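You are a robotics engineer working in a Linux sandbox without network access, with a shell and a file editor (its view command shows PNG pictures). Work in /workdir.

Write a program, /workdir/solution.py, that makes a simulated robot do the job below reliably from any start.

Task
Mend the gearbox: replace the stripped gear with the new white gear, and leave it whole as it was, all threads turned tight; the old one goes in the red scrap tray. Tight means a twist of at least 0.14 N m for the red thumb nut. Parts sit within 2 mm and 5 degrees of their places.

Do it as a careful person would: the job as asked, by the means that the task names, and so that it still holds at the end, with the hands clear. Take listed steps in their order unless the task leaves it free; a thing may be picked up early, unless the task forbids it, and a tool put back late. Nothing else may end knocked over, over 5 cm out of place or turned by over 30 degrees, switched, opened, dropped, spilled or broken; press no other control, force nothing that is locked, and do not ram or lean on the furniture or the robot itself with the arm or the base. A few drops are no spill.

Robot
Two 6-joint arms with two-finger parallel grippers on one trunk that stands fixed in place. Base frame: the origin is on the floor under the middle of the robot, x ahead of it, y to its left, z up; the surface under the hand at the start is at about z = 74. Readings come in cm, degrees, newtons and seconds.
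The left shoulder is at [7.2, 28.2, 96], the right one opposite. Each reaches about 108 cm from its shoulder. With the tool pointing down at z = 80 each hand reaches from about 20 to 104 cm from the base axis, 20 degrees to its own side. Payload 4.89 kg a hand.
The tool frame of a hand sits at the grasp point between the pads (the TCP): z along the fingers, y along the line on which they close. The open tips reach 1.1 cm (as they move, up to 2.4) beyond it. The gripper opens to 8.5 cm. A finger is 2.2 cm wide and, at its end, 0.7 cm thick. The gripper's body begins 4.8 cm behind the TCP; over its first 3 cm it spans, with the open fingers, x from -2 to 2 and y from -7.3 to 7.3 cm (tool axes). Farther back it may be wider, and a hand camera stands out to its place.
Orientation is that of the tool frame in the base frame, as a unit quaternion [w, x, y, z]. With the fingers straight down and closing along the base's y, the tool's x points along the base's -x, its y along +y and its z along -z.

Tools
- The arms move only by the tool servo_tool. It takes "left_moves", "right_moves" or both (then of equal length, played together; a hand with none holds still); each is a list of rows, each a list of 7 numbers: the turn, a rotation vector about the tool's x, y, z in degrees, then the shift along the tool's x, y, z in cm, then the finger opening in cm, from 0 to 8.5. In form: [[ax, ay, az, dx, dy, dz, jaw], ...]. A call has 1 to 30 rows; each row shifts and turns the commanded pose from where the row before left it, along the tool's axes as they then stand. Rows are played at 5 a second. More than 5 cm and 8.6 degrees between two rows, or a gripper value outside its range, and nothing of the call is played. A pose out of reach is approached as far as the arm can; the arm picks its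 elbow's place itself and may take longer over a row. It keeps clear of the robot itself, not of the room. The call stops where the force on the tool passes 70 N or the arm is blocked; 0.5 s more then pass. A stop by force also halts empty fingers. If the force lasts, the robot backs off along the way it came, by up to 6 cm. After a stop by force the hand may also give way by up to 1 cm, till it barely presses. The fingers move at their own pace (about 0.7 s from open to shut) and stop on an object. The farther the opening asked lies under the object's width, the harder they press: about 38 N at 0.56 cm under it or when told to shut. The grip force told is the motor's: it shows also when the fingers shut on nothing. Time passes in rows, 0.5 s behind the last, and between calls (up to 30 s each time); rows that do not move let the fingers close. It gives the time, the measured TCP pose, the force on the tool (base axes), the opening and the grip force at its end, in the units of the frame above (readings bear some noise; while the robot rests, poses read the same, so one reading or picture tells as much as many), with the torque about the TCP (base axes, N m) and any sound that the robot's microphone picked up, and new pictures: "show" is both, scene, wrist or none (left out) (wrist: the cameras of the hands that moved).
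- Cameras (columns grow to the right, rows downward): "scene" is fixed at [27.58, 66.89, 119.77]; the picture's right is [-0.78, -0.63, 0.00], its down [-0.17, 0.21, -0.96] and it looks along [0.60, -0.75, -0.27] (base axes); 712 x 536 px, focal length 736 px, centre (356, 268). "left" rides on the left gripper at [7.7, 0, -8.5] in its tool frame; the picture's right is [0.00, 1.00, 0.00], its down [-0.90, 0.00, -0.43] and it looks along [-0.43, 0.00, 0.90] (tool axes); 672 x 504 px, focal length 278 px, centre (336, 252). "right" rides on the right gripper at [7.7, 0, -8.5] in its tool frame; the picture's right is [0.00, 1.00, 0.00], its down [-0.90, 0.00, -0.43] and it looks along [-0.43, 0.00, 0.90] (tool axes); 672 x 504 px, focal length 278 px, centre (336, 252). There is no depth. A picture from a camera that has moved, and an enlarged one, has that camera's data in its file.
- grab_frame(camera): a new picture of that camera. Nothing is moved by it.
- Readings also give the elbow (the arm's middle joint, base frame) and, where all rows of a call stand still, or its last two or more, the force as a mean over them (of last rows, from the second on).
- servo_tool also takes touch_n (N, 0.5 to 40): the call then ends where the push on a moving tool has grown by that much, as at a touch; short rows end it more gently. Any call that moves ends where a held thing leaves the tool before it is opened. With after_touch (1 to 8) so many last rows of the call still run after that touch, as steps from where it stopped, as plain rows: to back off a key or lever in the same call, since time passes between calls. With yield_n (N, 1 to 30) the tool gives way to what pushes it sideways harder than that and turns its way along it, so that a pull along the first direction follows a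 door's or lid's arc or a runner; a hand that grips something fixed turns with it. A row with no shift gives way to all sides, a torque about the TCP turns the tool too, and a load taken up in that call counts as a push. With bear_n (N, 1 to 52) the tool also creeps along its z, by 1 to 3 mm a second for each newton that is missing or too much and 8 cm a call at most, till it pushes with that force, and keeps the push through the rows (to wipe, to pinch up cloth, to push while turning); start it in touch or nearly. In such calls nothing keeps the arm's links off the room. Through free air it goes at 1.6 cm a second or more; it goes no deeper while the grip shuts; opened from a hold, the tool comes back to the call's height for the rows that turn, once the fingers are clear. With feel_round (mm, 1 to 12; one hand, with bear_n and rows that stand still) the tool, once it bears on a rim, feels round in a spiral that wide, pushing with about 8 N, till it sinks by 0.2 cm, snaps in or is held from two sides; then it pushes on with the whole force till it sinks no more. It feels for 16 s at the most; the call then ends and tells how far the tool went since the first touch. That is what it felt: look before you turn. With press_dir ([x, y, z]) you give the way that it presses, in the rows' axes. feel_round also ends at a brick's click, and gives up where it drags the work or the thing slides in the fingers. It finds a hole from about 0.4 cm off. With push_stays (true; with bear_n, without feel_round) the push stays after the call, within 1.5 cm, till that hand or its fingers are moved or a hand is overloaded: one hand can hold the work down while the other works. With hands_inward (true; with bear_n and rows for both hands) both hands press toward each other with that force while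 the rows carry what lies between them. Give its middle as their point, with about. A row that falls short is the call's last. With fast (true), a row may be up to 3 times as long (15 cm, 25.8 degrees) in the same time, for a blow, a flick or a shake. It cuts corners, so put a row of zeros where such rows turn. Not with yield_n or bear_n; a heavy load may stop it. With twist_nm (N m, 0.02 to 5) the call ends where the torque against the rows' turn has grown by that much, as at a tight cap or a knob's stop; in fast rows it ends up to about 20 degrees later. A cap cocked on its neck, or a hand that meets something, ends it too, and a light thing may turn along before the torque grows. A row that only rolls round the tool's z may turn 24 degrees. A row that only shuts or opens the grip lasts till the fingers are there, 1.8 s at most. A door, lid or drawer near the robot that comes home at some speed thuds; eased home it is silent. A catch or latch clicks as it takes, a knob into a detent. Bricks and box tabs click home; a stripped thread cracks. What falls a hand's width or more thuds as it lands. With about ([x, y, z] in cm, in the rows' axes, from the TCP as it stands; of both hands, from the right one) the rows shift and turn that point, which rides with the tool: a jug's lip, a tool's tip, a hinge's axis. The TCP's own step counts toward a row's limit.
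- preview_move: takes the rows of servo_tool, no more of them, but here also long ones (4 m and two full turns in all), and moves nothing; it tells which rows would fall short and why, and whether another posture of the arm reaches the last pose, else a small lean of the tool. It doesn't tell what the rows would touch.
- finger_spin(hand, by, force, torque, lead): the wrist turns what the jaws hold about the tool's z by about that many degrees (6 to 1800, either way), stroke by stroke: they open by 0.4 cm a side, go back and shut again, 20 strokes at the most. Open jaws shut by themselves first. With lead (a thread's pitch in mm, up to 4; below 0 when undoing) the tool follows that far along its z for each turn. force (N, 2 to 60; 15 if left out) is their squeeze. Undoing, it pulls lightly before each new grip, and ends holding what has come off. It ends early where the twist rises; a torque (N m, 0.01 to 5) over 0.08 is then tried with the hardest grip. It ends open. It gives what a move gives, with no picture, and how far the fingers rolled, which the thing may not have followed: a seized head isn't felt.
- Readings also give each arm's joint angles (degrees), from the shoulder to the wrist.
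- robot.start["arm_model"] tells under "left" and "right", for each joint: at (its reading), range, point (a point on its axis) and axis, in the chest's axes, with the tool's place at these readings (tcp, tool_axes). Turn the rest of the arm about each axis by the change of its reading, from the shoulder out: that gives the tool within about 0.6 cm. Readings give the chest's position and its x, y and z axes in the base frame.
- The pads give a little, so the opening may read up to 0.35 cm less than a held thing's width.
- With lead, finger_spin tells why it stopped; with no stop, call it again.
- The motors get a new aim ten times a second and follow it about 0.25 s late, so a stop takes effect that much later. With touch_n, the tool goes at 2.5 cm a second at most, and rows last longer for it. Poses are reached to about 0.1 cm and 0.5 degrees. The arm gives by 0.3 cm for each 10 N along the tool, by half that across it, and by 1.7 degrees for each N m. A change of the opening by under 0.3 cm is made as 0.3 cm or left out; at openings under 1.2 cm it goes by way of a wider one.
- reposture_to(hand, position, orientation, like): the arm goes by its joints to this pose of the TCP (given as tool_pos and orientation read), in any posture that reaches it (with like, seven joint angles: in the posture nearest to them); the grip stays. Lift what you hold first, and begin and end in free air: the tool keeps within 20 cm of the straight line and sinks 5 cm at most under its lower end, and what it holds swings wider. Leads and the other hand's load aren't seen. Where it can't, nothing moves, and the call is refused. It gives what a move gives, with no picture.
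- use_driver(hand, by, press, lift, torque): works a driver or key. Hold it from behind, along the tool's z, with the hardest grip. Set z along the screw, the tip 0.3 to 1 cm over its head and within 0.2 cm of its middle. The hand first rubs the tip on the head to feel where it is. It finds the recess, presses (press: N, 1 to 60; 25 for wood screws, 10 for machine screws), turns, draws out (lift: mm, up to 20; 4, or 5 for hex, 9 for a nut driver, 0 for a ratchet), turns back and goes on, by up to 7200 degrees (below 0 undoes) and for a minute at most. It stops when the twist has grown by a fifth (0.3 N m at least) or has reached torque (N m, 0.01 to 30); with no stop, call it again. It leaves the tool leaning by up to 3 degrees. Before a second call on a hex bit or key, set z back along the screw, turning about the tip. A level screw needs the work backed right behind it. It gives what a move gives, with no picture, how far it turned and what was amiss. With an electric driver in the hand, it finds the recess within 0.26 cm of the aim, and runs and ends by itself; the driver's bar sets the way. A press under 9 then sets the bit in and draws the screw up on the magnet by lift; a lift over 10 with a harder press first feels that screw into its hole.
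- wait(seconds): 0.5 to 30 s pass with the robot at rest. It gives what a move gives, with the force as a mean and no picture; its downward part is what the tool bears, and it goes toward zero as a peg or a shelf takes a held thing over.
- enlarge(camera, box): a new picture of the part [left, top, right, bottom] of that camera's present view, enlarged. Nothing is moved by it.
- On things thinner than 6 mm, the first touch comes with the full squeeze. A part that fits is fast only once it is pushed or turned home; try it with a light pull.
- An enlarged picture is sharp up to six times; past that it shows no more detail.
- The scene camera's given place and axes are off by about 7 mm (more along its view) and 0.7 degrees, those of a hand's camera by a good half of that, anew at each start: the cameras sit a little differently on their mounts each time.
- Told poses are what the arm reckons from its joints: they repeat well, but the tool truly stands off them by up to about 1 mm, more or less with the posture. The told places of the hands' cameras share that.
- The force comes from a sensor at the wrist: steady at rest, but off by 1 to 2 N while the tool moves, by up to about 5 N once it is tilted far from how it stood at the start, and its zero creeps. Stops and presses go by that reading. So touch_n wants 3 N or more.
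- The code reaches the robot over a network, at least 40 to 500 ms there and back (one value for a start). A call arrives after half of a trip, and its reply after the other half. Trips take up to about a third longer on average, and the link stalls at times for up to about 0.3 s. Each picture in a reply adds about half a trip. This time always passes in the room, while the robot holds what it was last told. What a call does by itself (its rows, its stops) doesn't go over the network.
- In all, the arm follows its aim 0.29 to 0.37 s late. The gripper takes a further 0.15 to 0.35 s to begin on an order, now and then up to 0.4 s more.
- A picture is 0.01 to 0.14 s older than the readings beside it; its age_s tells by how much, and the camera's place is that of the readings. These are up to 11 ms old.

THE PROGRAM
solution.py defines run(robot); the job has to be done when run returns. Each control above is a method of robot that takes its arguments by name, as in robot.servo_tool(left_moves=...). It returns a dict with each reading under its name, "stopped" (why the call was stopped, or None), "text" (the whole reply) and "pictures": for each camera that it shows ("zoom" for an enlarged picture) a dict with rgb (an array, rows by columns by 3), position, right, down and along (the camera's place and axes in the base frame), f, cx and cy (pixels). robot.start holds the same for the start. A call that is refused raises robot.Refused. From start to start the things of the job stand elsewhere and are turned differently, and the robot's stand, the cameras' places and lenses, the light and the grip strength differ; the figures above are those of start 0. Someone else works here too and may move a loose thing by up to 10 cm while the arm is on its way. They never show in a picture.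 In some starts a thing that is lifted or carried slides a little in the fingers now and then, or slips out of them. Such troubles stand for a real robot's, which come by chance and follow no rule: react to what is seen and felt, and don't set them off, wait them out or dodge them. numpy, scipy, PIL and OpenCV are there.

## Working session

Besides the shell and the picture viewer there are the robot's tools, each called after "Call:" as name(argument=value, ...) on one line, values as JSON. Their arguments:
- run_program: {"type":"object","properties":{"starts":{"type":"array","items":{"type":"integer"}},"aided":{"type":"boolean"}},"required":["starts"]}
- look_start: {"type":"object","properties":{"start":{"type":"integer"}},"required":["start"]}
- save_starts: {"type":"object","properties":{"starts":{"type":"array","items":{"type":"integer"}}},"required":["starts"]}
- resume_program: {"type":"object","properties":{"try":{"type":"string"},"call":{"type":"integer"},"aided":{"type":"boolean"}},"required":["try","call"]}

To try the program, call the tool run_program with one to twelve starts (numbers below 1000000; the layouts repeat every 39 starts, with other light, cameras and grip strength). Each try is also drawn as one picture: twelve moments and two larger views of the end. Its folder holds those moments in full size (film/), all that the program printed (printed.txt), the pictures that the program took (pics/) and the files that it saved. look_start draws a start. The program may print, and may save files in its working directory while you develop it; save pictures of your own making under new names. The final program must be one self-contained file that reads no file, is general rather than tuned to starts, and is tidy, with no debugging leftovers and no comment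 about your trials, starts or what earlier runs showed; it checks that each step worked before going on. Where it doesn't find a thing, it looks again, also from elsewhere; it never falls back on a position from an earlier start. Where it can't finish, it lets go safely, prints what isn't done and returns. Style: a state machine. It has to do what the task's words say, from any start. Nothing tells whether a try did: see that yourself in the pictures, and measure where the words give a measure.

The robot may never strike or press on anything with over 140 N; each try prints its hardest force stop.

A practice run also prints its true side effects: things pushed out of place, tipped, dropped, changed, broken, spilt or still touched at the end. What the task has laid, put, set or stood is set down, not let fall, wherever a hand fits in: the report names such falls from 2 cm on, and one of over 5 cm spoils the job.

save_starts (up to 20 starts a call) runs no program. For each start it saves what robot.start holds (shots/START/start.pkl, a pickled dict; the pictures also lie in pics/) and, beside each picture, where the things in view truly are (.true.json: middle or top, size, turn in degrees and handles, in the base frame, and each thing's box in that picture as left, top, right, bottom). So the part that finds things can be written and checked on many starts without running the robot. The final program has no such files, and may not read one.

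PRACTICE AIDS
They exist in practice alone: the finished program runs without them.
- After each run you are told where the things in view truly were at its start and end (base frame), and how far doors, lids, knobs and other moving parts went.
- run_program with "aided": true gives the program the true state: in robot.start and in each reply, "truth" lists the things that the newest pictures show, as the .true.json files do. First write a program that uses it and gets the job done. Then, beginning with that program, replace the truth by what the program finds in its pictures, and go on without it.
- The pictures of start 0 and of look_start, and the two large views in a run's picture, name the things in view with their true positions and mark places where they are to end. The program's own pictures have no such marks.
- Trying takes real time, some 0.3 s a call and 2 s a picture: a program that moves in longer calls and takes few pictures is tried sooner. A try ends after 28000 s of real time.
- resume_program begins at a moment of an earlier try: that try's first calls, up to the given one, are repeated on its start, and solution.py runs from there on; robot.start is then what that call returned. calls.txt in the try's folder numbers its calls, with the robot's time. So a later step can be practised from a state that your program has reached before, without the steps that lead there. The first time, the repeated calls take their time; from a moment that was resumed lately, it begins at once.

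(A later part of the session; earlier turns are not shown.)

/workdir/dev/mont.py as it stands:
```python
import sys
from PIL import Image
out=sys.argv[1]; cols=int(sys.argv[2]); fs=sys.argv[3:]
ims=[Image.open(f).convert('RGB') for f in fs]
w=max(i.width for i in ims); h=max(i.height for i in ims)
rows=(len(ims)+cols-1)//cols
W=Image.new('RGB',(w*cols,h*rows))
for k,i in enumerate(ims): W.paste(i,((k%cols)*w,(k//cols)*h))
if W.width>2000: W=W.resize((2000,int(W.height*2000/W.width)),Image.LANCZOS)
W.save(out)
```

View /workdir/start0/pics/000_scene.png

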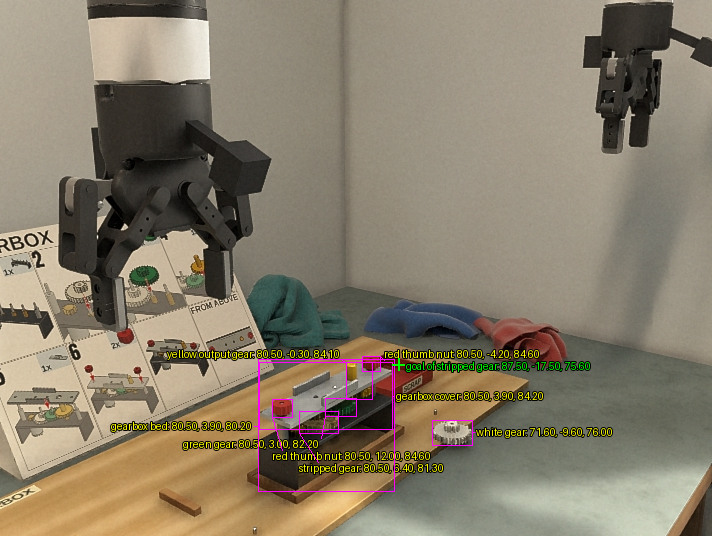

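```bash
cd /workdir && cat dev/t1.py && cat lay.py && ls runs/008_start0 | tr '\n' ' ' && ls runs/009_start0 | tr '\n' ' ' && ls shots/0 shots/0/pics && python lay.py | head -60
```

```text
exec(open('/workdir/dev/vt.py').read())
r='/workdir/runs/008_start0/'; G=gear_shape('green'); Y=output_gear_shape()
ims=[]
for n,sh,p,yaw in [('nutA',NUT,[64.5,31.9,74],0),('nutB',NUT,[64.5,24.9,74],0),('green',G,[64.5,7.9,74],0),('yellow',Y,[64.5,16.9,74],0),('cover',COVER,[55.5,17.9,74],90)]:
    for y in (0,90):
        t0=time.time(); v,T,d=load(r+f'{n}_parked_{y}.pkl'); t1=time.time()
        fr,s=fit(v,sh,pose(np.array(p)+[.2,-.2,.3],yaw),[.3,.3,.5,8,8,{0:0,30:10,360:3}[sh.period]])
        print(n,y,desc(fr),round(s,2),v.colour_share(sh,fr),round(t1-t0,2),round(time.time()-t1,2))
for n,sh,dz,o in [('nutA',NUT,2.7,2.07),('nutB',NUT,2.7,2.07),('green',G,3.35,2.03),('yellow',Y,3.7,1.36),('cover',COVER,2.4,4.8)]:
    for f in (r+n+'_held.pkl',r+n+'_held2.pkl',r.replace('008','009')+n+'_held3.pkl'):
        v,T,d=load(f,o); H=T@pose(turn=[0,180,0])
        fr,s=fit(v,sh,H@pose([0,0,-dz]),[.3,.04,.3,1,8,{0:0,30:10,360:1}[sh.period]],H[:3,:3])
        print(n,'held',desc(inverse(H)@fr),round(s,2),v.colour_share(sh,fr))
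        if f.endswith('held.pkl') and n!='nutB': ims.append(draw(v,[(sh,fr)]))
B=pose([80.4,3.95,75.2],90)
for f in ['after_green_0','afterz_green_90']:
    v,T,d=load(r+f+'.pkl',blockers=[(G,B@pose([2.46,0,5.3]))])
    fr,s=fit(v,BED,B,[.2,.2,.1,0,0,1]); print(f,desc(fr),s); ims.append(draw(v,[(BED,fr)]))
sheet(ims)
import json,glob,pickle,sys
for s in range(26):
    T={}
    for c in ['scene','left','right']:
        for t in json.load(open(f'shots/{s}/pics/000_{c}.true.json'))['things']:
            if 'size' not in t: print('   ??',t); continue
            T[(t['name'],tuple(t.get('centre',t.get('top'))))]=t
    d=pickle.load(open(f'shots/{s}/start.pkl','rb'))
    print(s,d['left_tool_pos'],d['right_tool_pos'],d['pictures']['scene']['position'],d['pictures']['scene']['f'],d['pictures']['left']['f'],d['chest position'], d['left_orientation'])
    print('    ','; '.join(f"{k[0].replace('gearbox ','').replace('red ','').replace(' gear','')} {k[1]} {t['yaw']}" for k,t in sorted(T.items()) if k[0] not in ('gearbox cover','red thumb nut')))
after_cover_0.pkl after_cover_0.png after_green_0.pkl after_green_0.png after_yellow_0.pkl after_yellow_0.png afterz_cover_-90.pkl afterz_cover_-90.png afterz_cover_0.pkl afterz_cover_0.png afterz_cover_90.pkl afterz_cover_90.png afterz_green_-90.pkl afterz_green_-90.png afterz_green_0.pkl afterz_green_0.png afterz_green_90.pkl afterz_green_90.png afterz_yellow_-90.pkl afterz_yellow_-90.png afterz_yellow_0.pkl afterz_yellow_0.png afterz_yellow_90.pkl afterz_yellow_90.png calls.txt cover_full.pkl cover_full.png cover_gripped.pkl cover_gripped.png cover_held.pkl cover_held.png cover_held2.pkl cover_held2.png cover_over.pkl cover_over.png cover_parked_0.pkl cover_parked_0.png cover_parked_90.pkl cover_parked_90.png empty_-90.pkl empty_-90.png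 empty_0.pkl empty_0.png empty_90.pkl empty_90.png empty_side.pkl empty_side.png film film.png green_full.pkl green_full.png green_gripped.pkl green_gripped.png green_held.pkl green_held.png green_held2.pkl green_held2.png green_over.pkl green_over.png green_parked_0.pkl green_parked_0.png green_parked_90.pkl green_parked_90.png log.txt nutA_full.pkl nutA_full.png nutA_held.pkl nutA_held.png nutA_held2.pkl nutA_held2.png nutA_parked_0.pkl nutA_parked_0.png nutA_parked_90.pkl nutA_parked_90.png nutB_full.pkl nutB_full.png nutB_held.pkl nutB_held.png nutB_held2.pkl nutB_held2.png nutB_parked_0.pkl nutB_parked_0.png nutB_parked_90.pkl nutB_parked_90.png pics printed.txt shaft0_0.pkl shaft0_0.png shaft1_0.pkl shaft1_0.png shaft2_0.pkl shaft2_0.png shaft3_0.pkl shaft3_0.png shaft4_0.pkl shaft4_0.png shaft5_0.pkl shaft5_0.png solution.py stripped_full.pkl stripped_full.png stripped_held.pkl stripped_held.png stripped_held2.pkl stripped_held2.png stripped_parked_0.pkl stripped_parked_0.png stripped_parked_90.pkl stripped_parked_90.png ua0.pkl ua0.png ua6.pkl ua6.png ua7.pkl ua7.png ub0.pkl ub0.png ub6.pkl ub6.png ub7.pkl ub7.png yellow_full.pkl yellow_full.png yellow_gripped.pkl yellow_gripped.png yellow_held.pkl yellow_held.png yellow_held2.pkl yellow_held2.png yellow_over.pkl yellow_over.png yellow_parked_0.pkl yellow_parked_0.png yellow_parked_90.pkl yellow_parked_90.png calls.txt cover_above.pkl cover_above.png cover_held3.pkl cover_held3.png cover_on0.pkl cover_on0.png cover_set0.pkl cover_set0.png cover_set90.pkl cover_set90.png film film.png green_above.pkl green_above.png green_held3.pkl green_held3.png green_on0.pkl green_on0.png green_on1.pkl green_on1.png green_on2.pkl green_on2.png green_on3.pkl green_on3.png green_set0.pkl green_set0.png green_set90.pkl green_set90.png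 log.txt nutA_above.pkl nutA_above.png nutA_held3.pkl nutA_held3.png nutA_on0.pkl nutA_on0.png nutA_on1.pkl nutA_on1.png nutA_on2.pkl nutA_on2.png nutA_on3.pkl nutA_on3.png nutA_s0.pkl nutA_s0.png nutA_s1.pkl nutA_s1.png nutA_s5.pkl nutA_s5.png nutA_t0.pkl nutA_t0.png nutA_v.pkl nutA_v.png nutB_above.pkl nutB_above.png nutB_held3.pkl nutB_held3.png nutB_on0.pkl nutB_on0.png nutB_on1.pkl nutB_on1.png nutB_s0.pkl nutB_s0.png nutB_s1.pkl nutB_s1.png nutB_s5.pkl nutB_s5.png pics printed.txt solution.py white_above.pkl white_above.png white_held3.pkl white_held3.png white_on0.pkl white_on0.png white_on1.pkl white_on1.png white_set0.pkl white_set0.png white_set90.pkl white_set90.png yellow_above.pkl yellow_above.png yellow_held3.pkl yellow_held3.png yellow_on0.pkl yellow_on0.png yellow_on1.pkl yellow_on1.png yellow_on2.pkl yellow_on2.png yellow_on3.pkl yellow_on3.png yellow_set0.pkl yellow_set0.png yellow_set90.pkl yellow_set90.png shots/0:
pics
start.pkl

shots/0/pics:
000_left.json
000_left.png
000_left.true.json
000_right.json
000_right.png
000_right.true.json
000_scene.json
000_scene.png
000_scene.true.json
0 [69.79, 33.89, 104.77] [57.36, -23.69, 112.38] [ 27.58  66.89 119.77] 736.3 278.3 [0.01, -0.01, 95.99] [0.0, 0.0, 1.0, 0.0]
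     bed (80.5, 3.9, 80.2) -90.0; green (80.5, 3.0, 82.2) -90.0; scrap tray (87.5, -17.5, 75.6) -90.0; stripped (80.5, 6.4, 81.3) -90.0; white (71.6, -9.6, 76.0) -30.0; yellow output (80.5, -0.3, 84.1) -90.0
1 [67.32, 35.83, 104.47] [55.68, -20.58, 106.95] [ 30.53  64.77 119.82] 703.0 278.3 [0.01, 0.01, 95.99] [0.0, 0.0, 1.0, 0.0]
     bed (80.5, 3.9, 80.2) -90.0; green (80.5, 3.0, 82.2) -90.0; scrap tray (87.5, -17.5, 75.6) -90.0; scrap tray (87.5, -17.5, 76.3) -90.0; stripped (80.5, 6.4, 81.3) -90.0; white (78.1, -22.3, 76.0) 55.0; yellow output (80.5, -0.3, 84.1) -90.0
   ?? {'name': 'red shop rag', 'centre': [69.7, -46.4, 75.9], 'corners': [[61.3, -44.0, 74.5], [79.9, -54.3, 74.1], [81.1, -49.6, 75.2], [70.9, -38.3, 74.2]], 'top_z': 78.9, 'own_corners': [[67.0, -46.1, 74.1], [62.8, -42.6, 77.1], [63.8, -48.9, 77.4], [79.9, -54.3, 74.1]], 'lies_open': 0.26, 'box': [480, 219, 553, 270]}
   ?? {'name': 'red shop rag', 'centre': [69.7, -46.4, 75.9], 'corners': [[61.3, -44.0, 74.5], [79.9, -54.3, 74.1], [81.1, -49.6, 75.2], [70.9, -38.3, 74.2]], 'top_z': 78.9, 'own_corners': [[67.0, -46.1, 74.1], [62.8, -42.6, 77.1], [63.8, -48.9, 77.4], [79.9, -54.3, 74.1]], 'lies_open': 0.26}
   ?? {'name': 'red shop rag', 'centre': [69.7, -46.4, 75.9], 'corners': [[61.3, -44.0, 74.5], [79.9, -54.3, 74.1], [81.1, -49.6, 75.2], [70.9, -38.3, 74.2]], 'top_z': 78.9, 'own_corners': [[67.0, -46.1, 74.1], [62.8, -42.6, 77.1], [63.8, -48.9, 77.4], [79.9, -54.3, 74.1]], 'lies_open': 0.26, 'box': [152, 184, 244, 290]}
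2 [63.9, 33.17, 109.76] [59.7, -22.09, 111.93] [  9.86  84.18 151.76] 736.3 278.3 [-0.0, 0.0, 96.0] [0.0, 0.0, 1.0, 0.0]
     bed (70.5, 3.9, 80.2) -90.0; green (70.5, 3.0, 82.2) -90.0; scrap tray (77.5, -17.5, 75.6) -90.0; scrap tray (77.5, -17.5, 76.3) -90.0; stripped (70.5, 6.4, 81.3) -90.0; white (66.0, -20.4, 76.0) -90.0; yellow output (70.5, -0.3, 84.1) -90.0
3 [53.45, 16.75, 103.89] [56.4, -31.33, 112.88] [ 40.63  60.71 122.55] 736.3 278.3 [0.01, -0.03, 95.99] [0.0, -0.001, 1.0, 0.0]
     bed (80.5, -1.1, 80.2) -90.0; green (80.5, -1.9, 82.2) -90.0; scrap tray (87.5, -22.5, 75.6) -90.0; stripped (80.5, 1.4, 81.3) -90.0; white (76.1, -27.2, 76.0) 12.0; yellow output (80.5, -5.3, 84.1) -90.0
   ?? {'name': 'red shop rag', 'centre': [74.8, -51.4, 75.9], 'corners': [[66.3, -49.0, 74.5], [84.9, -59.3, 74.1], [86.1, -54.6, 75.2], [75.9, -43.2, 74.2]], 'top_z': 78.9, 'own_corners': [[72.1, -51.0, 74.1], [67.9, -47.6, 77.1], [68.8, -53.9, 77.4], [84.9, -59.3, 74.1]], 'lies_open': 0.26, 'box': [523, 239, 604, 302]}
   ?? {'name': 'blue shop rag', 'centre': [94.4, -49.9, 75.6], 'corners': [[83.0, -49.1, 75.1], [89.9, -61.4, 74.4], [102.8, -52.2, 74.8], [101.8, -41.4, 74.2]], 'top_z': 78.9, 'own_corners': [[102.2, -55.0, 75.3], [98.7, -45.2, 74.1], [85.6, -47.8, 74.2], [93.2, -61.1, 74.4]], 'lies_open': 0.34, 'box': [408, 219, 532, 267]}
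   ?? {'name': 'red shop rag', 'centre': [74.8, -51.4, 75.9], 'corners': [[66.3, -49.0, 74.5], [84.9, -59.3, 74.1], [86.1, -54.6, 75.2], [75.9, -43.2, 74.2]], 'top_z': 78.9, 'own_corners': [[72.1, -51.0, 74.1], [67.9, -47.6, 77.1], [68.8, -53.9, 77.4], [84.9, -59.3, 74.1]], 'lies_open': 0.26}
   ?? {'name': 'blue shop rag', 'centre': [94.4, -49.9, 75.6], 'corners': [[83.0, -49.1, 75.1], [89.9, -61.4, 74.4], [102.8, -52.2, 74.8], [101.8, -41.4, 74.2]], 'top_z': 78.9, 'own_corners': [[102.2, -55.0, 75.3], [98.7, -45.2, 74.1], [85.6, -47.8, 74.2], [93.2, -61.1, 74.4]], 'lies_open': 0.34, 'box': [0, 386, 41, 435]}
   ?? {'name': 'red shop rag', 'centre': [74.8, -51.4, 75.9], 'corners': [[66.3, -49.0, 74.5], [84.9, -59.3, 74.1], [86.1, -54.6, 75.2], [75.9, -43.2, 74.2]], 'top_z': 78.9, 'own_corners': [[72.1, -51.0, 74.1], [67.9, -47.6, 77.1], [68.8, -53.9, 77.4], [84.9, -59.3, 74.1]], 'lies_open': 0.26, 'box': [131, 165, 246, 299]}
   ?? {'name': 'blue shop rag', 'centre': [94.4, -49.9, 75.6], 'corners': [[83.0, -49.1, 75.1], [89.9, -61.4, 74.4], [102.8, -52.2, 74.8], [101.8, -41.4, 74.2]], 'top_z': 78.9, 'own_corners': [[102.2, -55.0, 75.3], [98.7, -45.2, 74.1], [85.6, -47.8, 74.2], [93.2, -61.1, 74.4]], 'lies_open': 0.34, 'box': [144, 280, 276, 380]}
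4 [52.79, 18.82, 102.96] [68.53, -30.08, 103.28] [ 46.46  59.67 134.66] 736.3 278.3 [-0.02, -0.0, 96.01] [0.0, 0.0, 1.0, 0.0]
     bed (75.5, -1.1, 80.2) -90.0; board (82.5, -1.0, 75.1) -90.0; green (75.5, -2.0, 82.2) -90.0; scrap tray (82.5, -22.5, 75.6) -90.0; scrap tray (82.5, -22.5, 76.3) -90.0; stripped (75.5, 1.4, 81.3) -90.0; white (69.5, -21.3, 76.0) -135.0; yellow output (75.5, -5.3, 84.1) -90.0
   ?? {'name': 'red shop rag', 'centre': [74.7, -46.4, 75.9], 'corners': [[66.3, -44.0, 74.5], [84.9, -54.3, 74.1], [86.1, -49.6, 75.2], [75.9, -38.3, 74.2]], 'top_z': 78.9, 'own_corners': [[72.0, -46.1, 74.1], [67.8, -42.6, 77.1], [68.8, -48.9, 77.4], [84.9, -54.3, 74.1]], 'lies_open': 0.26, 'box': [547, 284, 644, 343]}
   ?? {'name': 'red shop rag', 'centre': [74.7, -46.4, 75.9], 'corners': [[66.3, -44.0, 74.5], [84.9, -54.3, 74.1], [86.1, -49.6, 75.2], [75.9, -38.3, 74.2]], 'top_z': 78.9, 'own_corners': [[72.0, -46.1, 74.1], [67.8, -42.6, 77.1], [68.8, -48.9, 77.4], [84.9, -54.3, 74.1]], 'lies_open': 0.26}
   ?? {'name': 'red shop rag', 'centre': [74.7, -46.4, 75.9], 'corners': [[66.3, -44.0, 74.5], [84.9, -54.3, 74.1], [86.1, -49.6, 75.2], [75.9, -38.3, 74.2]], 'top_z': 78.9, 'own_corners': [[72.0, -46.1, 74.1], [67.8, -42.6, 77.1], [68.8, -48.9, 77.4], [84.9, -54.3, 74.1]], 'lies_open': 0.26, 'box': [144, 200, 250, 319]}
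5 [62.33, 25.09, 107.09] [64.11, -24.09, 103.81] [ 23.43  60.9  124.34] 736.3 278.3 [0.01, -0.02, 96.0] [0.0, 0.0, 1.0, 0.0]
     bed (75.5, 3.9, 80.2) -90.0; board (82.5, 4.0, 75.1) -90.0; green (75.5, 3.0, 82.2) -90.0; scrap tray (82.5, -17.5, 75.6) -90.0; scrap tray (82.5, -17.5, 76.3) -90.0; stripped (75.5, 6.4, 81.3) -90.0; white (64.7, -19.3, 75.5) 131.0; yellow output (75.5, -0.3, 84.1) -90.0
6 [50.37, 24.64, 111.99] [51.82, -21.4, 106.39] [ 49.75  59.28 151.78] 736.3 278.3 [-0.02, 0.02, 95.99] [0.0, 0.0, 1.0, 0.0]
     green (85.5, 3.0, 82.2) -90.0; scrap tray (91.1, -14.2, 75.6) -180.0; stripped (85.5, 6.4, 81.3) -90.0; white (78.7, -18.4, 76.0) -116.0; yellow output (85.5, -0.3, 84.1) -90.0
7 [66.5, 34.17, 105.38] [53.02, -18.33, 105.3] [ 43.61 -46.22 147.59] 720.7 278.3 [0.01, -0.01, 96.01] [0.0, 0.0, 1.0, 0.001]
     bed (85.5, 3.9, 80.2) -90.0; green (85.5, 3.0, 82.2) -90.0; scrap tray (92.5, -17.5, 75.6) -90.0; stripped (85.5, 6.4, 81.3) -90.0; white (75.4, -14.5, 75.7) 25.0; yellow output (85.5, -0.3, 84.1) -90.0
8 [53.93, 15.23, 109.06] [59.47, -23.08, 109.9] [ 40.35  67.87 112.34] 736.3 278.3 [0.0, -0.01, 96.0] [0.0, 0.0, 1.0, 0.0]
     green (85.5, -2.0, 82.2) -90.0; scrap tray (88.9, -20.0, 75.6) -141.0; stripped (85.5, 1.4, 81.3) -90.0; white (77.0, -18.0, 76.0) -66.0; yellow output (85.5, -5.3, 84.1) -90.0
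9 [67.65, 37.87, 106.23] [53.24, -17.72, 103.86] [ 24.07  67.94 113.75] 736.3 278.3 [0.0, 0.0, 96.03] [0.0, 0.0, 1.0, 0.0]
     bed (75.5, 3.9, 80.2) -90.0; green (75.5, 3.0, 82.2) -90.0; scrap tray (82.5, -17.5, 75.6) -90.0; scrap tray (82.5, -17.5, 76.3) -90.0; stripped (75.5, 6.4, 81.3) -90.0; white (64.8, -18.0, 75.6) -164.0; yellow output (75.5, -0.3, 84.1) -90.0
   ?? {'name': 'red shop rag', 'centre': [79.7, -46.4, 75.9], 'corners': [[71.3, -44.0, 74.5], [89.9, -54.3, 74.1], [91.1, -49.6, 75.2], [80.9, -38.3, 74.2]], 'top_z': 78.9, 'own_corners': [[77.0, -46.1, 74.1], [72.8, -42.6, 77.1], [73.8, -48.9, 77.4], [89.9, -54.3, 74.1]], 'lies_open': 0.26}
   ?? {'name': 'red shop rag', 'centre': [79.7, -46.4, 75.9], 'corners': [[71.3, -44.0, 74.5], [89.9, -54.3, 74.1], [91.1, -49.6, 75.2], [80.9, -38.3, 74.2]], 'top_z': 78.9, 'own_corners': [[77.0, -46.1, 74.1], [72.8, -42.6, 77.1], [73.8, -48.9, 77.4], [89.9, -54.3, 74.1]], 'lies_open': 0.26}
   ?? {'name': 'red shop rag', 'centre': [79.7, -46.4, 75.9], 'corners': [[71.3, -44.0, 74.5], [89.9, -54.3, 74.1], [91.1, -49.6, 75.2], [80.9, -38.3, 74.2]], 'top_z': 78.9, 'own_corners': [[77.0, -46.1, 74.1], [72.8, -42.6, 77.1], [73.8, -48.9, 77.4], [89.9, -54.3, 74.1]], 'lies_open': 0.26, 'box': [171, 233, 266, 320]}
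10 [59.39, 30.85, 107.82] [62.68, -26.6, 106.79] [ 36.76  92.   155.9 ] 736.3 278.3 [-0.01, 0.02, 95.99] [0.0, 0.0, 1.0, 0.0]
     bed (80.5, 3.9, 80.2) -90.0; green (80.5, 3.0, 82.2) -90.0; scrap tray (87.5, -17.5, 75.6) -90.0; scrap tray (87.5, -17.5, 76.3) -90.0; stripped (80.5, 6.4, 81.3) -90.0; white (71.8, -15.9, 76.0) -99.0; yellow output (80.5, -0.3, 84.1) -90.0
11 [59.44, 20.61, 103.45] [60.42, -26.17, 106.67] [ -4.24  68.68 133.39] 736.3 278.3 [0.01, -0.0, 96.01] [0.0, 0.0, 1.0, 0.0]
     bed (75.5, -6.1, 80.2) -90.0; board (82.5, -6.0, 75.1) -90.0; green (75.5, -7.0, 82.2) -90.0; scrap tray (82.5, -27.5, 75.6) -90.0; scrap tray (82.5, -27.5, 76.3) -90.0; stripped (75.5, -3.6, 81.3) -90.0; white (66.1, -24.7, 75.9) -19.0; yellow output (75.5, -10.3, 84.1) -90.0
   ?? {'name': 'red shop rag', 'centre': [74.8, -51.4, 75.9], 'corners': [[66.3, -49.0, 74.5], [84.9, -59.3, 74.1], [86.1, -54.6, 75.2], [75.9, -43.2, 74.2]], 'top_z': 78.9, 'own_corners': [[72.1, -51.0, 74.1], [67.9, -47.6, 77.1], [68.8, -53.9, 77.4], [84.9, -59.3, 74.1]], 'lies_open': 0.26, 'box': [470, 261, 546, 306]}
   ?? {'name': 'red shop rag', 'centre': [74.8, -51.4, 75.9], 'corners': [[66.3, -49.0, 74.5], [84.9, -59.3, 74.1], [86.1, -54.6, 75.2], [75.9, -43.2, 74.2]], 'top_z': 78.9, 'own_corners': [[72.1, -51.0, 74.1], [67.9, -47.6, 77.1], [68.8, -53.9, 77.4], [84.9, -59.3, 74.1]], 'lies_open': 0.26}
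   ?? {'name': 'red shop rag', 'centre': [74.8, -51.4, 75.9], 'corners': [[66.3, -49.0, 74.5], [84.9, -59.3, 74.1], [86.1, -54.6, 75.2], [75.9, -43.2, 74.2]], 'top_z': 78.9, 'own_corners': [[72.1, -51.0, 74.1], [67.9, -47.6, 77.1], [68.8, -53.9, 77.4], [84.9, -59.3, 74.1]], 'lies_open': 0.26, 'box': [184, 238, 272, 322]}
12 [68.51, 23.79, 102.57] [56.35, -31.97, 109.12] [ 14.87  83.28 140.84] 736.3 278.3 [0.01, 0.0, 96.0] [0.0, 0.0, 1.0, 0.0]
     bed (75.5, -1.1, 80.2) -90.0; board (82.5, -1.0, 75.1) -90.0; green (75.5, -2.0, 82.2) -90.0; scrap tray (82.5, -22.5, 75.6) -90.0; scrap tray (82.5, -22.5, 76.3) -90.0; stripped (75.5, 1.4, 81.3) -90.0; white (72.4, -23.7, 76.0) -177.0; yellow output (75.5, -5.3, 84.1) -90.0
   ?? {'name': 'red shop rag', 'centre': [74.7, -46.4, 75.9], 'corners': [[66.3, -44.0, 74.5], [84.9, -54.3, 74.1], [86.1, -49.6, 75.2], [75.9, -38.3, 74.2]], 'top_z': 78.9, 'own_corners': [[72.0, -46.1, 74.1], [67.8, -42.6, 77.1], [68.8, -48.9, 77.4], [84.9, -54.3, 74.1]], 'lies_open': 0.26, 'box': [476, 264, 550, 309]}
   ?? {'name': 'red shop rag', 'centre': [74.7, -46.4, 75.9], 'corners': [[66.3, -44.0, 74.5], [84.9, -54.3, 74.1], [86.1, -49.6, 75.2], [75.9, -38.3, 74.2]], 'top_z': 78.9, 'own_corners': [[72.0, -46.1, 74.1], [67.8, -42.6, 77.1], [68.8, -48.9, 77.4], [84.9, -54.3, 74.1]], 'lies_open': 0.26}
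   ?? {'name': 'red shop rag', 'centre': [74.7, -46.4, 75.9], 'corners': [[66.3, -44.0, 74.5], [84.9, -54.3, 74.1], [86.1, -49.6, 75.2], [75.9, -38.3, 74.2]], 'top_z': 78.9, 'own_corners': [[72.0, -46.1, 74.1], [67.8, -42.6, 77.1], [68.8, -48.9, 77.4], [84.9, -54.3, 74.1]], 'lies_open': 0.26, 'box': [182, 235, 277, 319]}
13 [58.01, 33.77, 107.14] [58.34, -28.81, 105.11] [ 11.29  89.33 140.82] 736.3 278.3 [-0.0, 0.0, 96.01] [0.0, 0.0, 1.0, 0.0]
     bed (75.5, 3.9, 80.2) -90.0; green (75.5, 3.0, 82.2) -90.0; scrap tray (82.5, -17.5, 75.6) -90.0; scrap tray (82.5, -17.5, 76.3) -90.0; stripped (75.5, 6.4, 81.3) -90.0; white (65.1, -16.3, 75.6) -101.0; yellow output (75.5, -0.3, 84.1) -90.0
14 [58.25, 21.02, 105.11] [59.91, -27.23, 111.99] [ 35.64  98.24 136.52] 736.3 278.3 [-0.01, -0.01, 96.02] [0.0, 0.0, 1.0, -0.001]
     bed (80.5, 3.9, 80.2) -90.0; green (80.5, 3.0, 82.2) -90.0; scrap tray (87.5, -17.5, 75.6) -90.0; stripped (80.5, 6.4, 81.3) -90.0; white (78.3, -18.2, 76.0) -60.0; yellow output (80.5, -0.3, 84.1) -90.0
   ?? {'name': 'red shop rag', 'centre': [74.7, -46.4, 75.9], 'corners': [[66.3, -44.0, 74.5], [84.9, -54.3, 74.1], [86.1, -49.6, 75.2], [75.9, -38.3, 74.2]], 'top_z': 78.9, 'own_corners': [[72.0, -46.1, 74.1], [67.8, -42.6, 77.1], [68.8, -48.9, 77.4], [84.9, -54.3, 74.1]], 'lies_open': 0.26, 'box': [467, 311, 570, 354]}
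   ?? {'name': 'red shop rag', 'centre': [74.7, -46.4, 75.9], 'corners': [[66.3, -44.0, 74.5], [84.9, -54.3, 74.1], [86.1, -49.6, 75.2], [75.9, -38.3, 74.2]], 'top_z': 78.9, 'own_corners': [[72.0, -46.1, 74.1], [67.8, -42.6, 77.1], [68.8, -48.9, 77.4], [84.9, -54.3, 74.1]], 'lies_open': 0.26}
   ?? {'name': 'red shop rag', 'centre': [74.7, -46.4, 75.9], 'corners': [[66.3, -44.0, 74.5], [84.9, -54.3, 74.1], [86.1, -49.6, 75.2], [75.9, -38.3, 74.2]], 'top_z': 78.9, 'own_corners': [[72.0, -46.1, 74.1], [67.8, -42.6, 77.1], [68.8, -48.9, 77.4], [84.9, -54.3, 74.1]], 'lies_open': 0.26, 'box': [126, 232, 223, 335]}
15 [58.64, 26.14, 103.05] [58.09, -18.73, 106.21] [ 38.94  76.21 109.53] 736.3 278.3 [-0.01, 0.01, 95.99] [0.0, 0.0, 1.0, 0.0]
     bed (75.5, 3.9, 80.2) -90.0; board (82.5, 4.0, 75.1) -90.0; green (75.5, 3.0, 82.2) -90.0; scrap tray (82.5, -17.5, 75.6) -90.0; scrap tray (82.5, -17.5, 76.3) -90.0; stripped (75.5, 6.4, 81.3) -90.0; white (68.5, -12.6, 76.0) 111.0; yellow output (75.5, -0.3, 84.1) -90.0
   ?? {'name': 'red shop rag', 'centre': [69.7, -51.4, 75.9], 'corners': [[61.3, -49.0, 74.5], [79.9, -59.3, 74.1], [81.1, -54.6, 75.2], [70.9, -43.3, 74.2]], 'top_z': 78.9, 'own_corners': [[67.0, -51.1, 74.1], [62.8, -47.6, 77.1], [63.8, -53.9, 77.4], [79.9, -59.3, 74.1]], 'lies_open': 0.26, 'box': [493, 212, 592, 274]}
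   ?? {'name': 'red shop rag', 'centre': [69.7, -51.4, 75.9], 'corners': [[61.3, -49.0, 74.5], [79.9, -59.3, 74.1], [81.1, -54.6, 75.2], [70.9, -43.3, 74.2]], 'top_z': 78.9, 'own_corners': [[67.0, -51.1, 74.1], [62.8, -47.6, 77.1], [63.8, -53.9, 77.4], [79.9, -59.3, 74.1]], 'lies_open': 0.26}
   ?? {'name': 'red shop rag', 'centre': [69.7, -51.4, 75.9], 'corners': [[61.3, -49.0, 74.5], [79.9, -59.3, 74.1], [81.1, -54.6, 75.2], [70.9, -43.3, 74.2]], 'top_z': 78.9, 'own_corners': [[67.0, -51.1, 74.1], [62.8, -47.6, 77.1], [63.8, -53.9, 77.4], [79.9, -59.3, 74.1]], 'lies_open': 0.26, 'box': [95, 154, 208, 283]}
16 [59.54, 16.55, 109.06] [64.59, -24.1, 106.07] [ 34.79  59.04 136.52] 732.5 278.3 [0.0, -0.01, 96.0] [0.0, 0.0, 1.0, 0.0]
```

```bash
cd /workdir && python dev/mont.py pics/a.png 3 shots/0/pics/*left.png shots/0/pics/*right.png shots/7/pics/*right.png shots/20/pics/*left.png shots/24/pics/*right.png shots/9/pics/*right.png
```

```text
(no output)
```

View /workdir/pics/a.png

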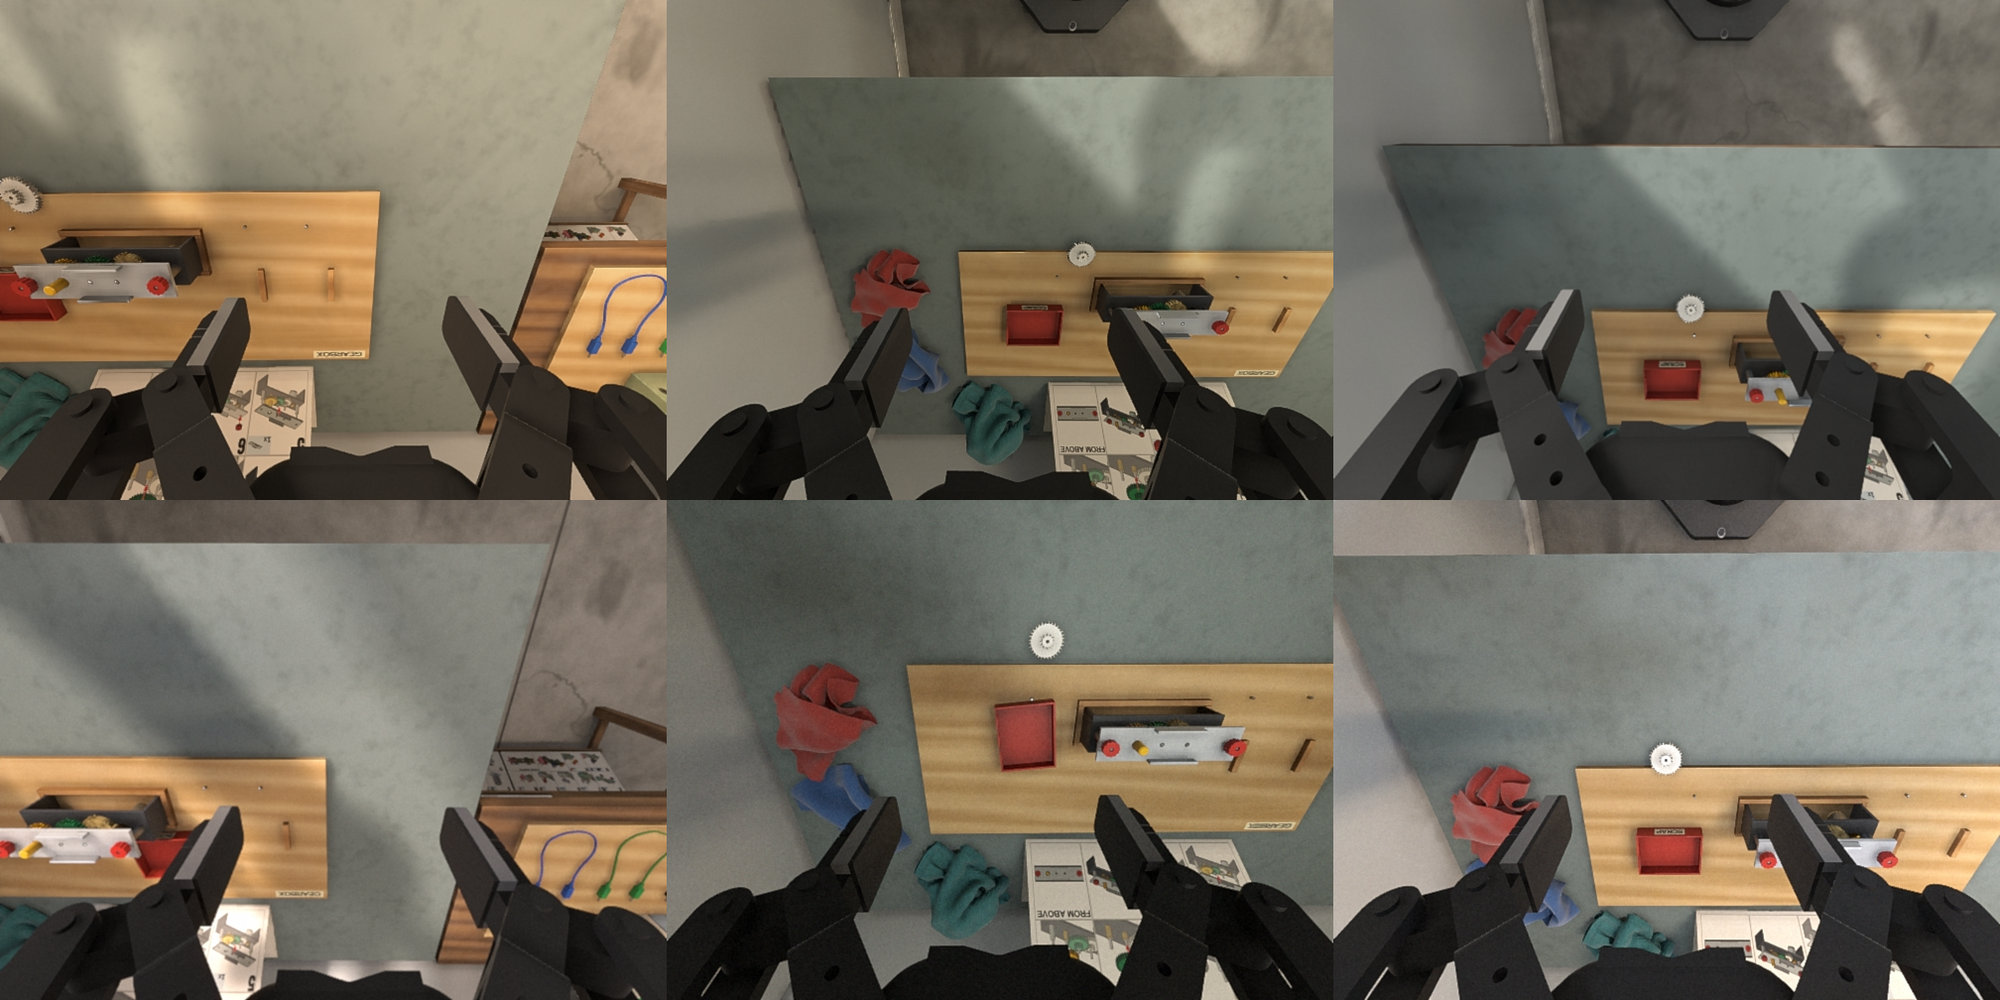

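```bash
cd /workdir && sed -n '/^def still/,$p' runs/008_start0/solution.py && echo ------- && sed -n '/^def still/,$p' runs/009_start0/solution.py && cat runs/009_start0/printed.txt | cut -c1-600 | head -30
```

```text
def still(j, n=2): return [[0,0,0,0,0,0,j]] * n
def views(A, tag, P, rad, z, yaws=(0, 90)):
    for y in yaws:
        exact(A, [P[0], P[1], z], down(y), jaw=8.5)
        zoom(A, f'{tag}_{y}', P, rad)
def unscrew(L, x, y, tag):
    print('== unscrew')
    exact(L, [x, y, 90], down(-150), jaw=3.2)
    z = 86.6
    exact(L, [x, y, z], down(-150), step=1.5)
    for k in range(11):
        L.jaw = 1.2
        L.play(still(1.2, 1) + [[0,0,0,0,0,-0.15,1.2]] + roll(-300, 1.2) + still(1.2))
        if k >= 6 or k == 0:
            z0 = L.pos[2]
            L.play([[0,0,0,0,0,-0.3,1.2]] + still(1.2, 3))
            tr(zoom(L, f'u{tag}{k}', [x, y, 85.2], 2), 'nut', 'bed')
            if L.pos[2] - z0 > 0.18 and k: return
            L.play([[0,0,0,0,0,0.3,1.2]])
        L.jaw = 3.0
        L.play([[0,0,0,0,0,0,3.0], [0,0,0,0,0,0.085,3.0]] + roll(300, 3.0))
def park(A, tag, xy, yaw, dz, rad, wide):
    print('== park', tag)
    p = A.pos; Q = A.R
    A.go([p[0], p[1], 91], step=0.5)
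    tr(zoom(A, tag + '_held', A.pos - [0, 0, 2], rad), 'nut', 'cover', 'gear')
    A.go([xy[0], xy[1], 91], down(yaw))
    exact(A, [xy[0], xy[1], 74 + dz + 1.0], down(yaw))
    tr(zoom(A, tag + '_held2', A.pos - [0, 0, 2], rad), 'nut', 'cover', 'gear')
    A.go(A.pos - [0, 0, 2], step=0.15, touch_n=4)
    A.grip(wide)
    A.go(A.pos + [0, 0, 4])
    views(A, tag + '_parked', [xy[0], xy[1], 75], rad, 81)
    tr(A.shot(tag + '_full'), 'nut', 'cover', 'gear')
    A.go([xy[0], xy[1], 91], down(0))
def run(robot):
    L, R = Arm(robot, 'left'), Arm(robot, 'right')
    g = [t for t in robot.start['truth'] if t['name'] == 'gearbox cover'][0]['centre']
    X, Y = g[0], g[1]
    unscrew(L, X, Y + 8.1, 'a')
    park(L, 'nutA', [X - 16, Y + 28], 0, 2.7, 2, 3.2)
    unscrew(L, X, Y - 8.1, 'b')
    park(L, 'nutB', [X - 16, Y + 21], 0, 2.7, 2, 3.2)
    for tag, y, z, jaw, sq, xy, dz, rad in [('cover', Y, 85.8, 6.2, 3.5, [X - 25, Y + 14], 2.4, 10), ('yellow', Y - 4.2, 86.0, 2.6, 0, [X - 16, Y + 13], 3.7, 3.5), ('green', Y - 0.85, 84.7, 3.2, 1.0, [X - 16, Y + 4], 3.3, 3.5)]:
        print('== take', tag)
        exact(L, [X, y, 91], down(90), jaw=jaw)
        zoom(L, tag + '_over', [X, y, 83], rad)
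        L.go([X, y, z], down(90), step=0.5, touch_n=6)
        L.play(still(sq, 3)); L.jaw = sq
        zoom(L, tag + '_gripped', [X, y, 83], rad)
        park(L, tag, xy, 90, dz, rad, jaw)
        views(L, 'after_' + tag, [X, Y, 82], 9, 90, (0,))
        views(L, 'afterz_' + tag, [X, y + (3.3 if tag != 'cover' else -4.2), 82], 4, 90, (0, 90, -90))
    L.go([60, 35, 100], down(0))
    R.last = L.last
    print('== take stripped')
    exact(R, [X, Y + 2.5, 91], down(90), jaw=3.2)
    R.go([X, Y + 2.5, 83.8], down(90), step=0.5, touch_n=6)
    R.play(still(1.0, 3)); R.jaw = 1.0
    t = [t for t in robot.start['truth'] if t['name'] == 'red scrap tray'][0]
    t = t.get('top', t.get('centre'))
    park(R, 'stripped', t[:2], 0, 3.3 + 1.6, 3.5, 3.2)
    views(R, 'empty', [X, Y, 82], 9, 90, (0, 90, -90))
    for k, y in enumerate([-8.1, -4.2, -0.85, 2.5, 5.85, 8.1]):
        views(R, f'shaft{k}', [X, Y + y, 83], 3, 90, (0,))
    exact(R, [X - 5, Y, 86], down(0, -40)); zoom(R, 'empty_side', [X, Y, 82], 8)
    exact(R, [X - 5, Y, 92], down(0))
-------
def still(j, n=2): return [[0,0,0,0,0,0,j]] * n
def pick(A, tag, xy, z, yaw, jaw, sq, rad):
    print('== pick', tag)
    A.go([xy[0], xy[1], 91], down(yaw), jaw=jaw)
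    exact(A, [xy[0], xy[1], z + 3], down(yaw))
    A.go([xy[0], xy[1], z], down(yaw), step=0.5, touch_n=6)
    A.play(still(sq, 3)); A.jaw = sq
    A.go([xy[0], xy[1], 91])
    tr(zoom(A, tag + '_held3', A.pos - [0, 0, 2], rad), tag[:3])
def put(A, tag, xy, z, yaw, jaw, rad):
    print('== put', tag)
    exact(A, [xy[0], xy[1], 89.5], down(yaw))
    zoom(A, tag + '_above', A.pos - [0, 0, 3], rad + 2)
    for k in range(4):
        A.play(A.rows([xy[0], xy[1], z - 0.3], step=0.25), touch_n=3)
        tr(zoom(A, f'{tag}_on{k}', A.pos - [0, 0, 2], rad), tag[:3], 'bed')
        if A.pos[2] < z + 0.2: break
        A.play([[0,0,0,0,0,-0.2,A.jaw], [0,0,4.5,0,0,0,A.jaw]] + still(A.jaw))
    if tag[:3] == 'nut': return
    A.grip(jaw)
    A.go([xy[0], xy[1], 90], step=1)
    for y in (90, 0):
        exact(A, [xy[0], xy[1], 90], down(y), jaw=8.5)
        tr(zoom(A, f'{tag}_set{y}', [xy[0], xy[1], 82.5], rad + 1), tag[:3], 'bed')
def run(robot):
    L, R = Arm(robot, 'left'), Arm(robot, 'right')
    X, Y = 80.5, 3.9
    pick(R, 'white', [71.6, -9.6], 78.55, 90, 3.2, 1.0, 3.5)
    put(R, 'white', [X, Y + 2.5], 83.85, 90, 3.2, 3.5)
    R.go([60, -30, 100], down(0)); L.last = R.last
    pick(L, 'green', [64.47, 7.83], 77.35, 90, 3.2, 1.0, 3.5)
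    put(L, 'green', [X + 0.1, Y - 0.85], 84.75, 94, 3.2, 3.5)
    pick(L, 'yellow', [64.5, 16.83], 77.7, 90, 2.6, 0, 3.5)
    put(L, 'yellow', [X, Y - 4.2 + 0.1], 86.0, 97, 2.6, 3.5)
    pick(L, 'cover', [55.57, 17.9], 76.4, 90, 6.2, 3.5, 10)
    put(L, 'cover', [X, Y], 85.8, 90, 6.2, 10)
    for tag, y0, y in [('nutA', 31.8, Y + 8.1), ('nutB', 24.9, Y - 8.1)]:
        pick(L, tag, [64.55, y0], 76.7, 0, 3.2, 1.2, 2)
        put(L, tag, [X, y], 87.1, -150, 3.2, 2)
        for k in range(6):
            L.jaw = 1.2
            L.play(still(1.2, 1) + [[0,0,0,0,0,0.15 if k else 0.08,1.2]] + roll(300, 1.2) + still(1.2))
            L.jaw = 3.0
            L.play([[0,0,0,0,0,0,3.0], [0,0,0,0,0,-0.085,3.0]] + roll(-300, 3.0))
            if k in (0, 1, 5): tr(zoom(L, f'{tag}_s{k}', [X, y, 85.2], 2), 'nut')
        if tag == 'nutA':
            for k in range(3):
                r = L.spin(by=720, force=20, torque=0.2, lead=0.8)
                tr(zoom(L, f'{tag}_t{k}', [X, y, 85.2], 2), 'nut', 'bed')
                if r['stopped']: break
            L.jaw = 1.2
            L.play(still(1.2, 3))
            for k in range(8):
                L.play(roll(2, 1.2, 1) + still(1.2))
            tr(zoom(L, f'{tag}_v', [X, y, 85.2], 2), 'nut', 'bed')
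            L.grip(3.0); L.go(L.pos + [0, 0, 5], step=1)
```

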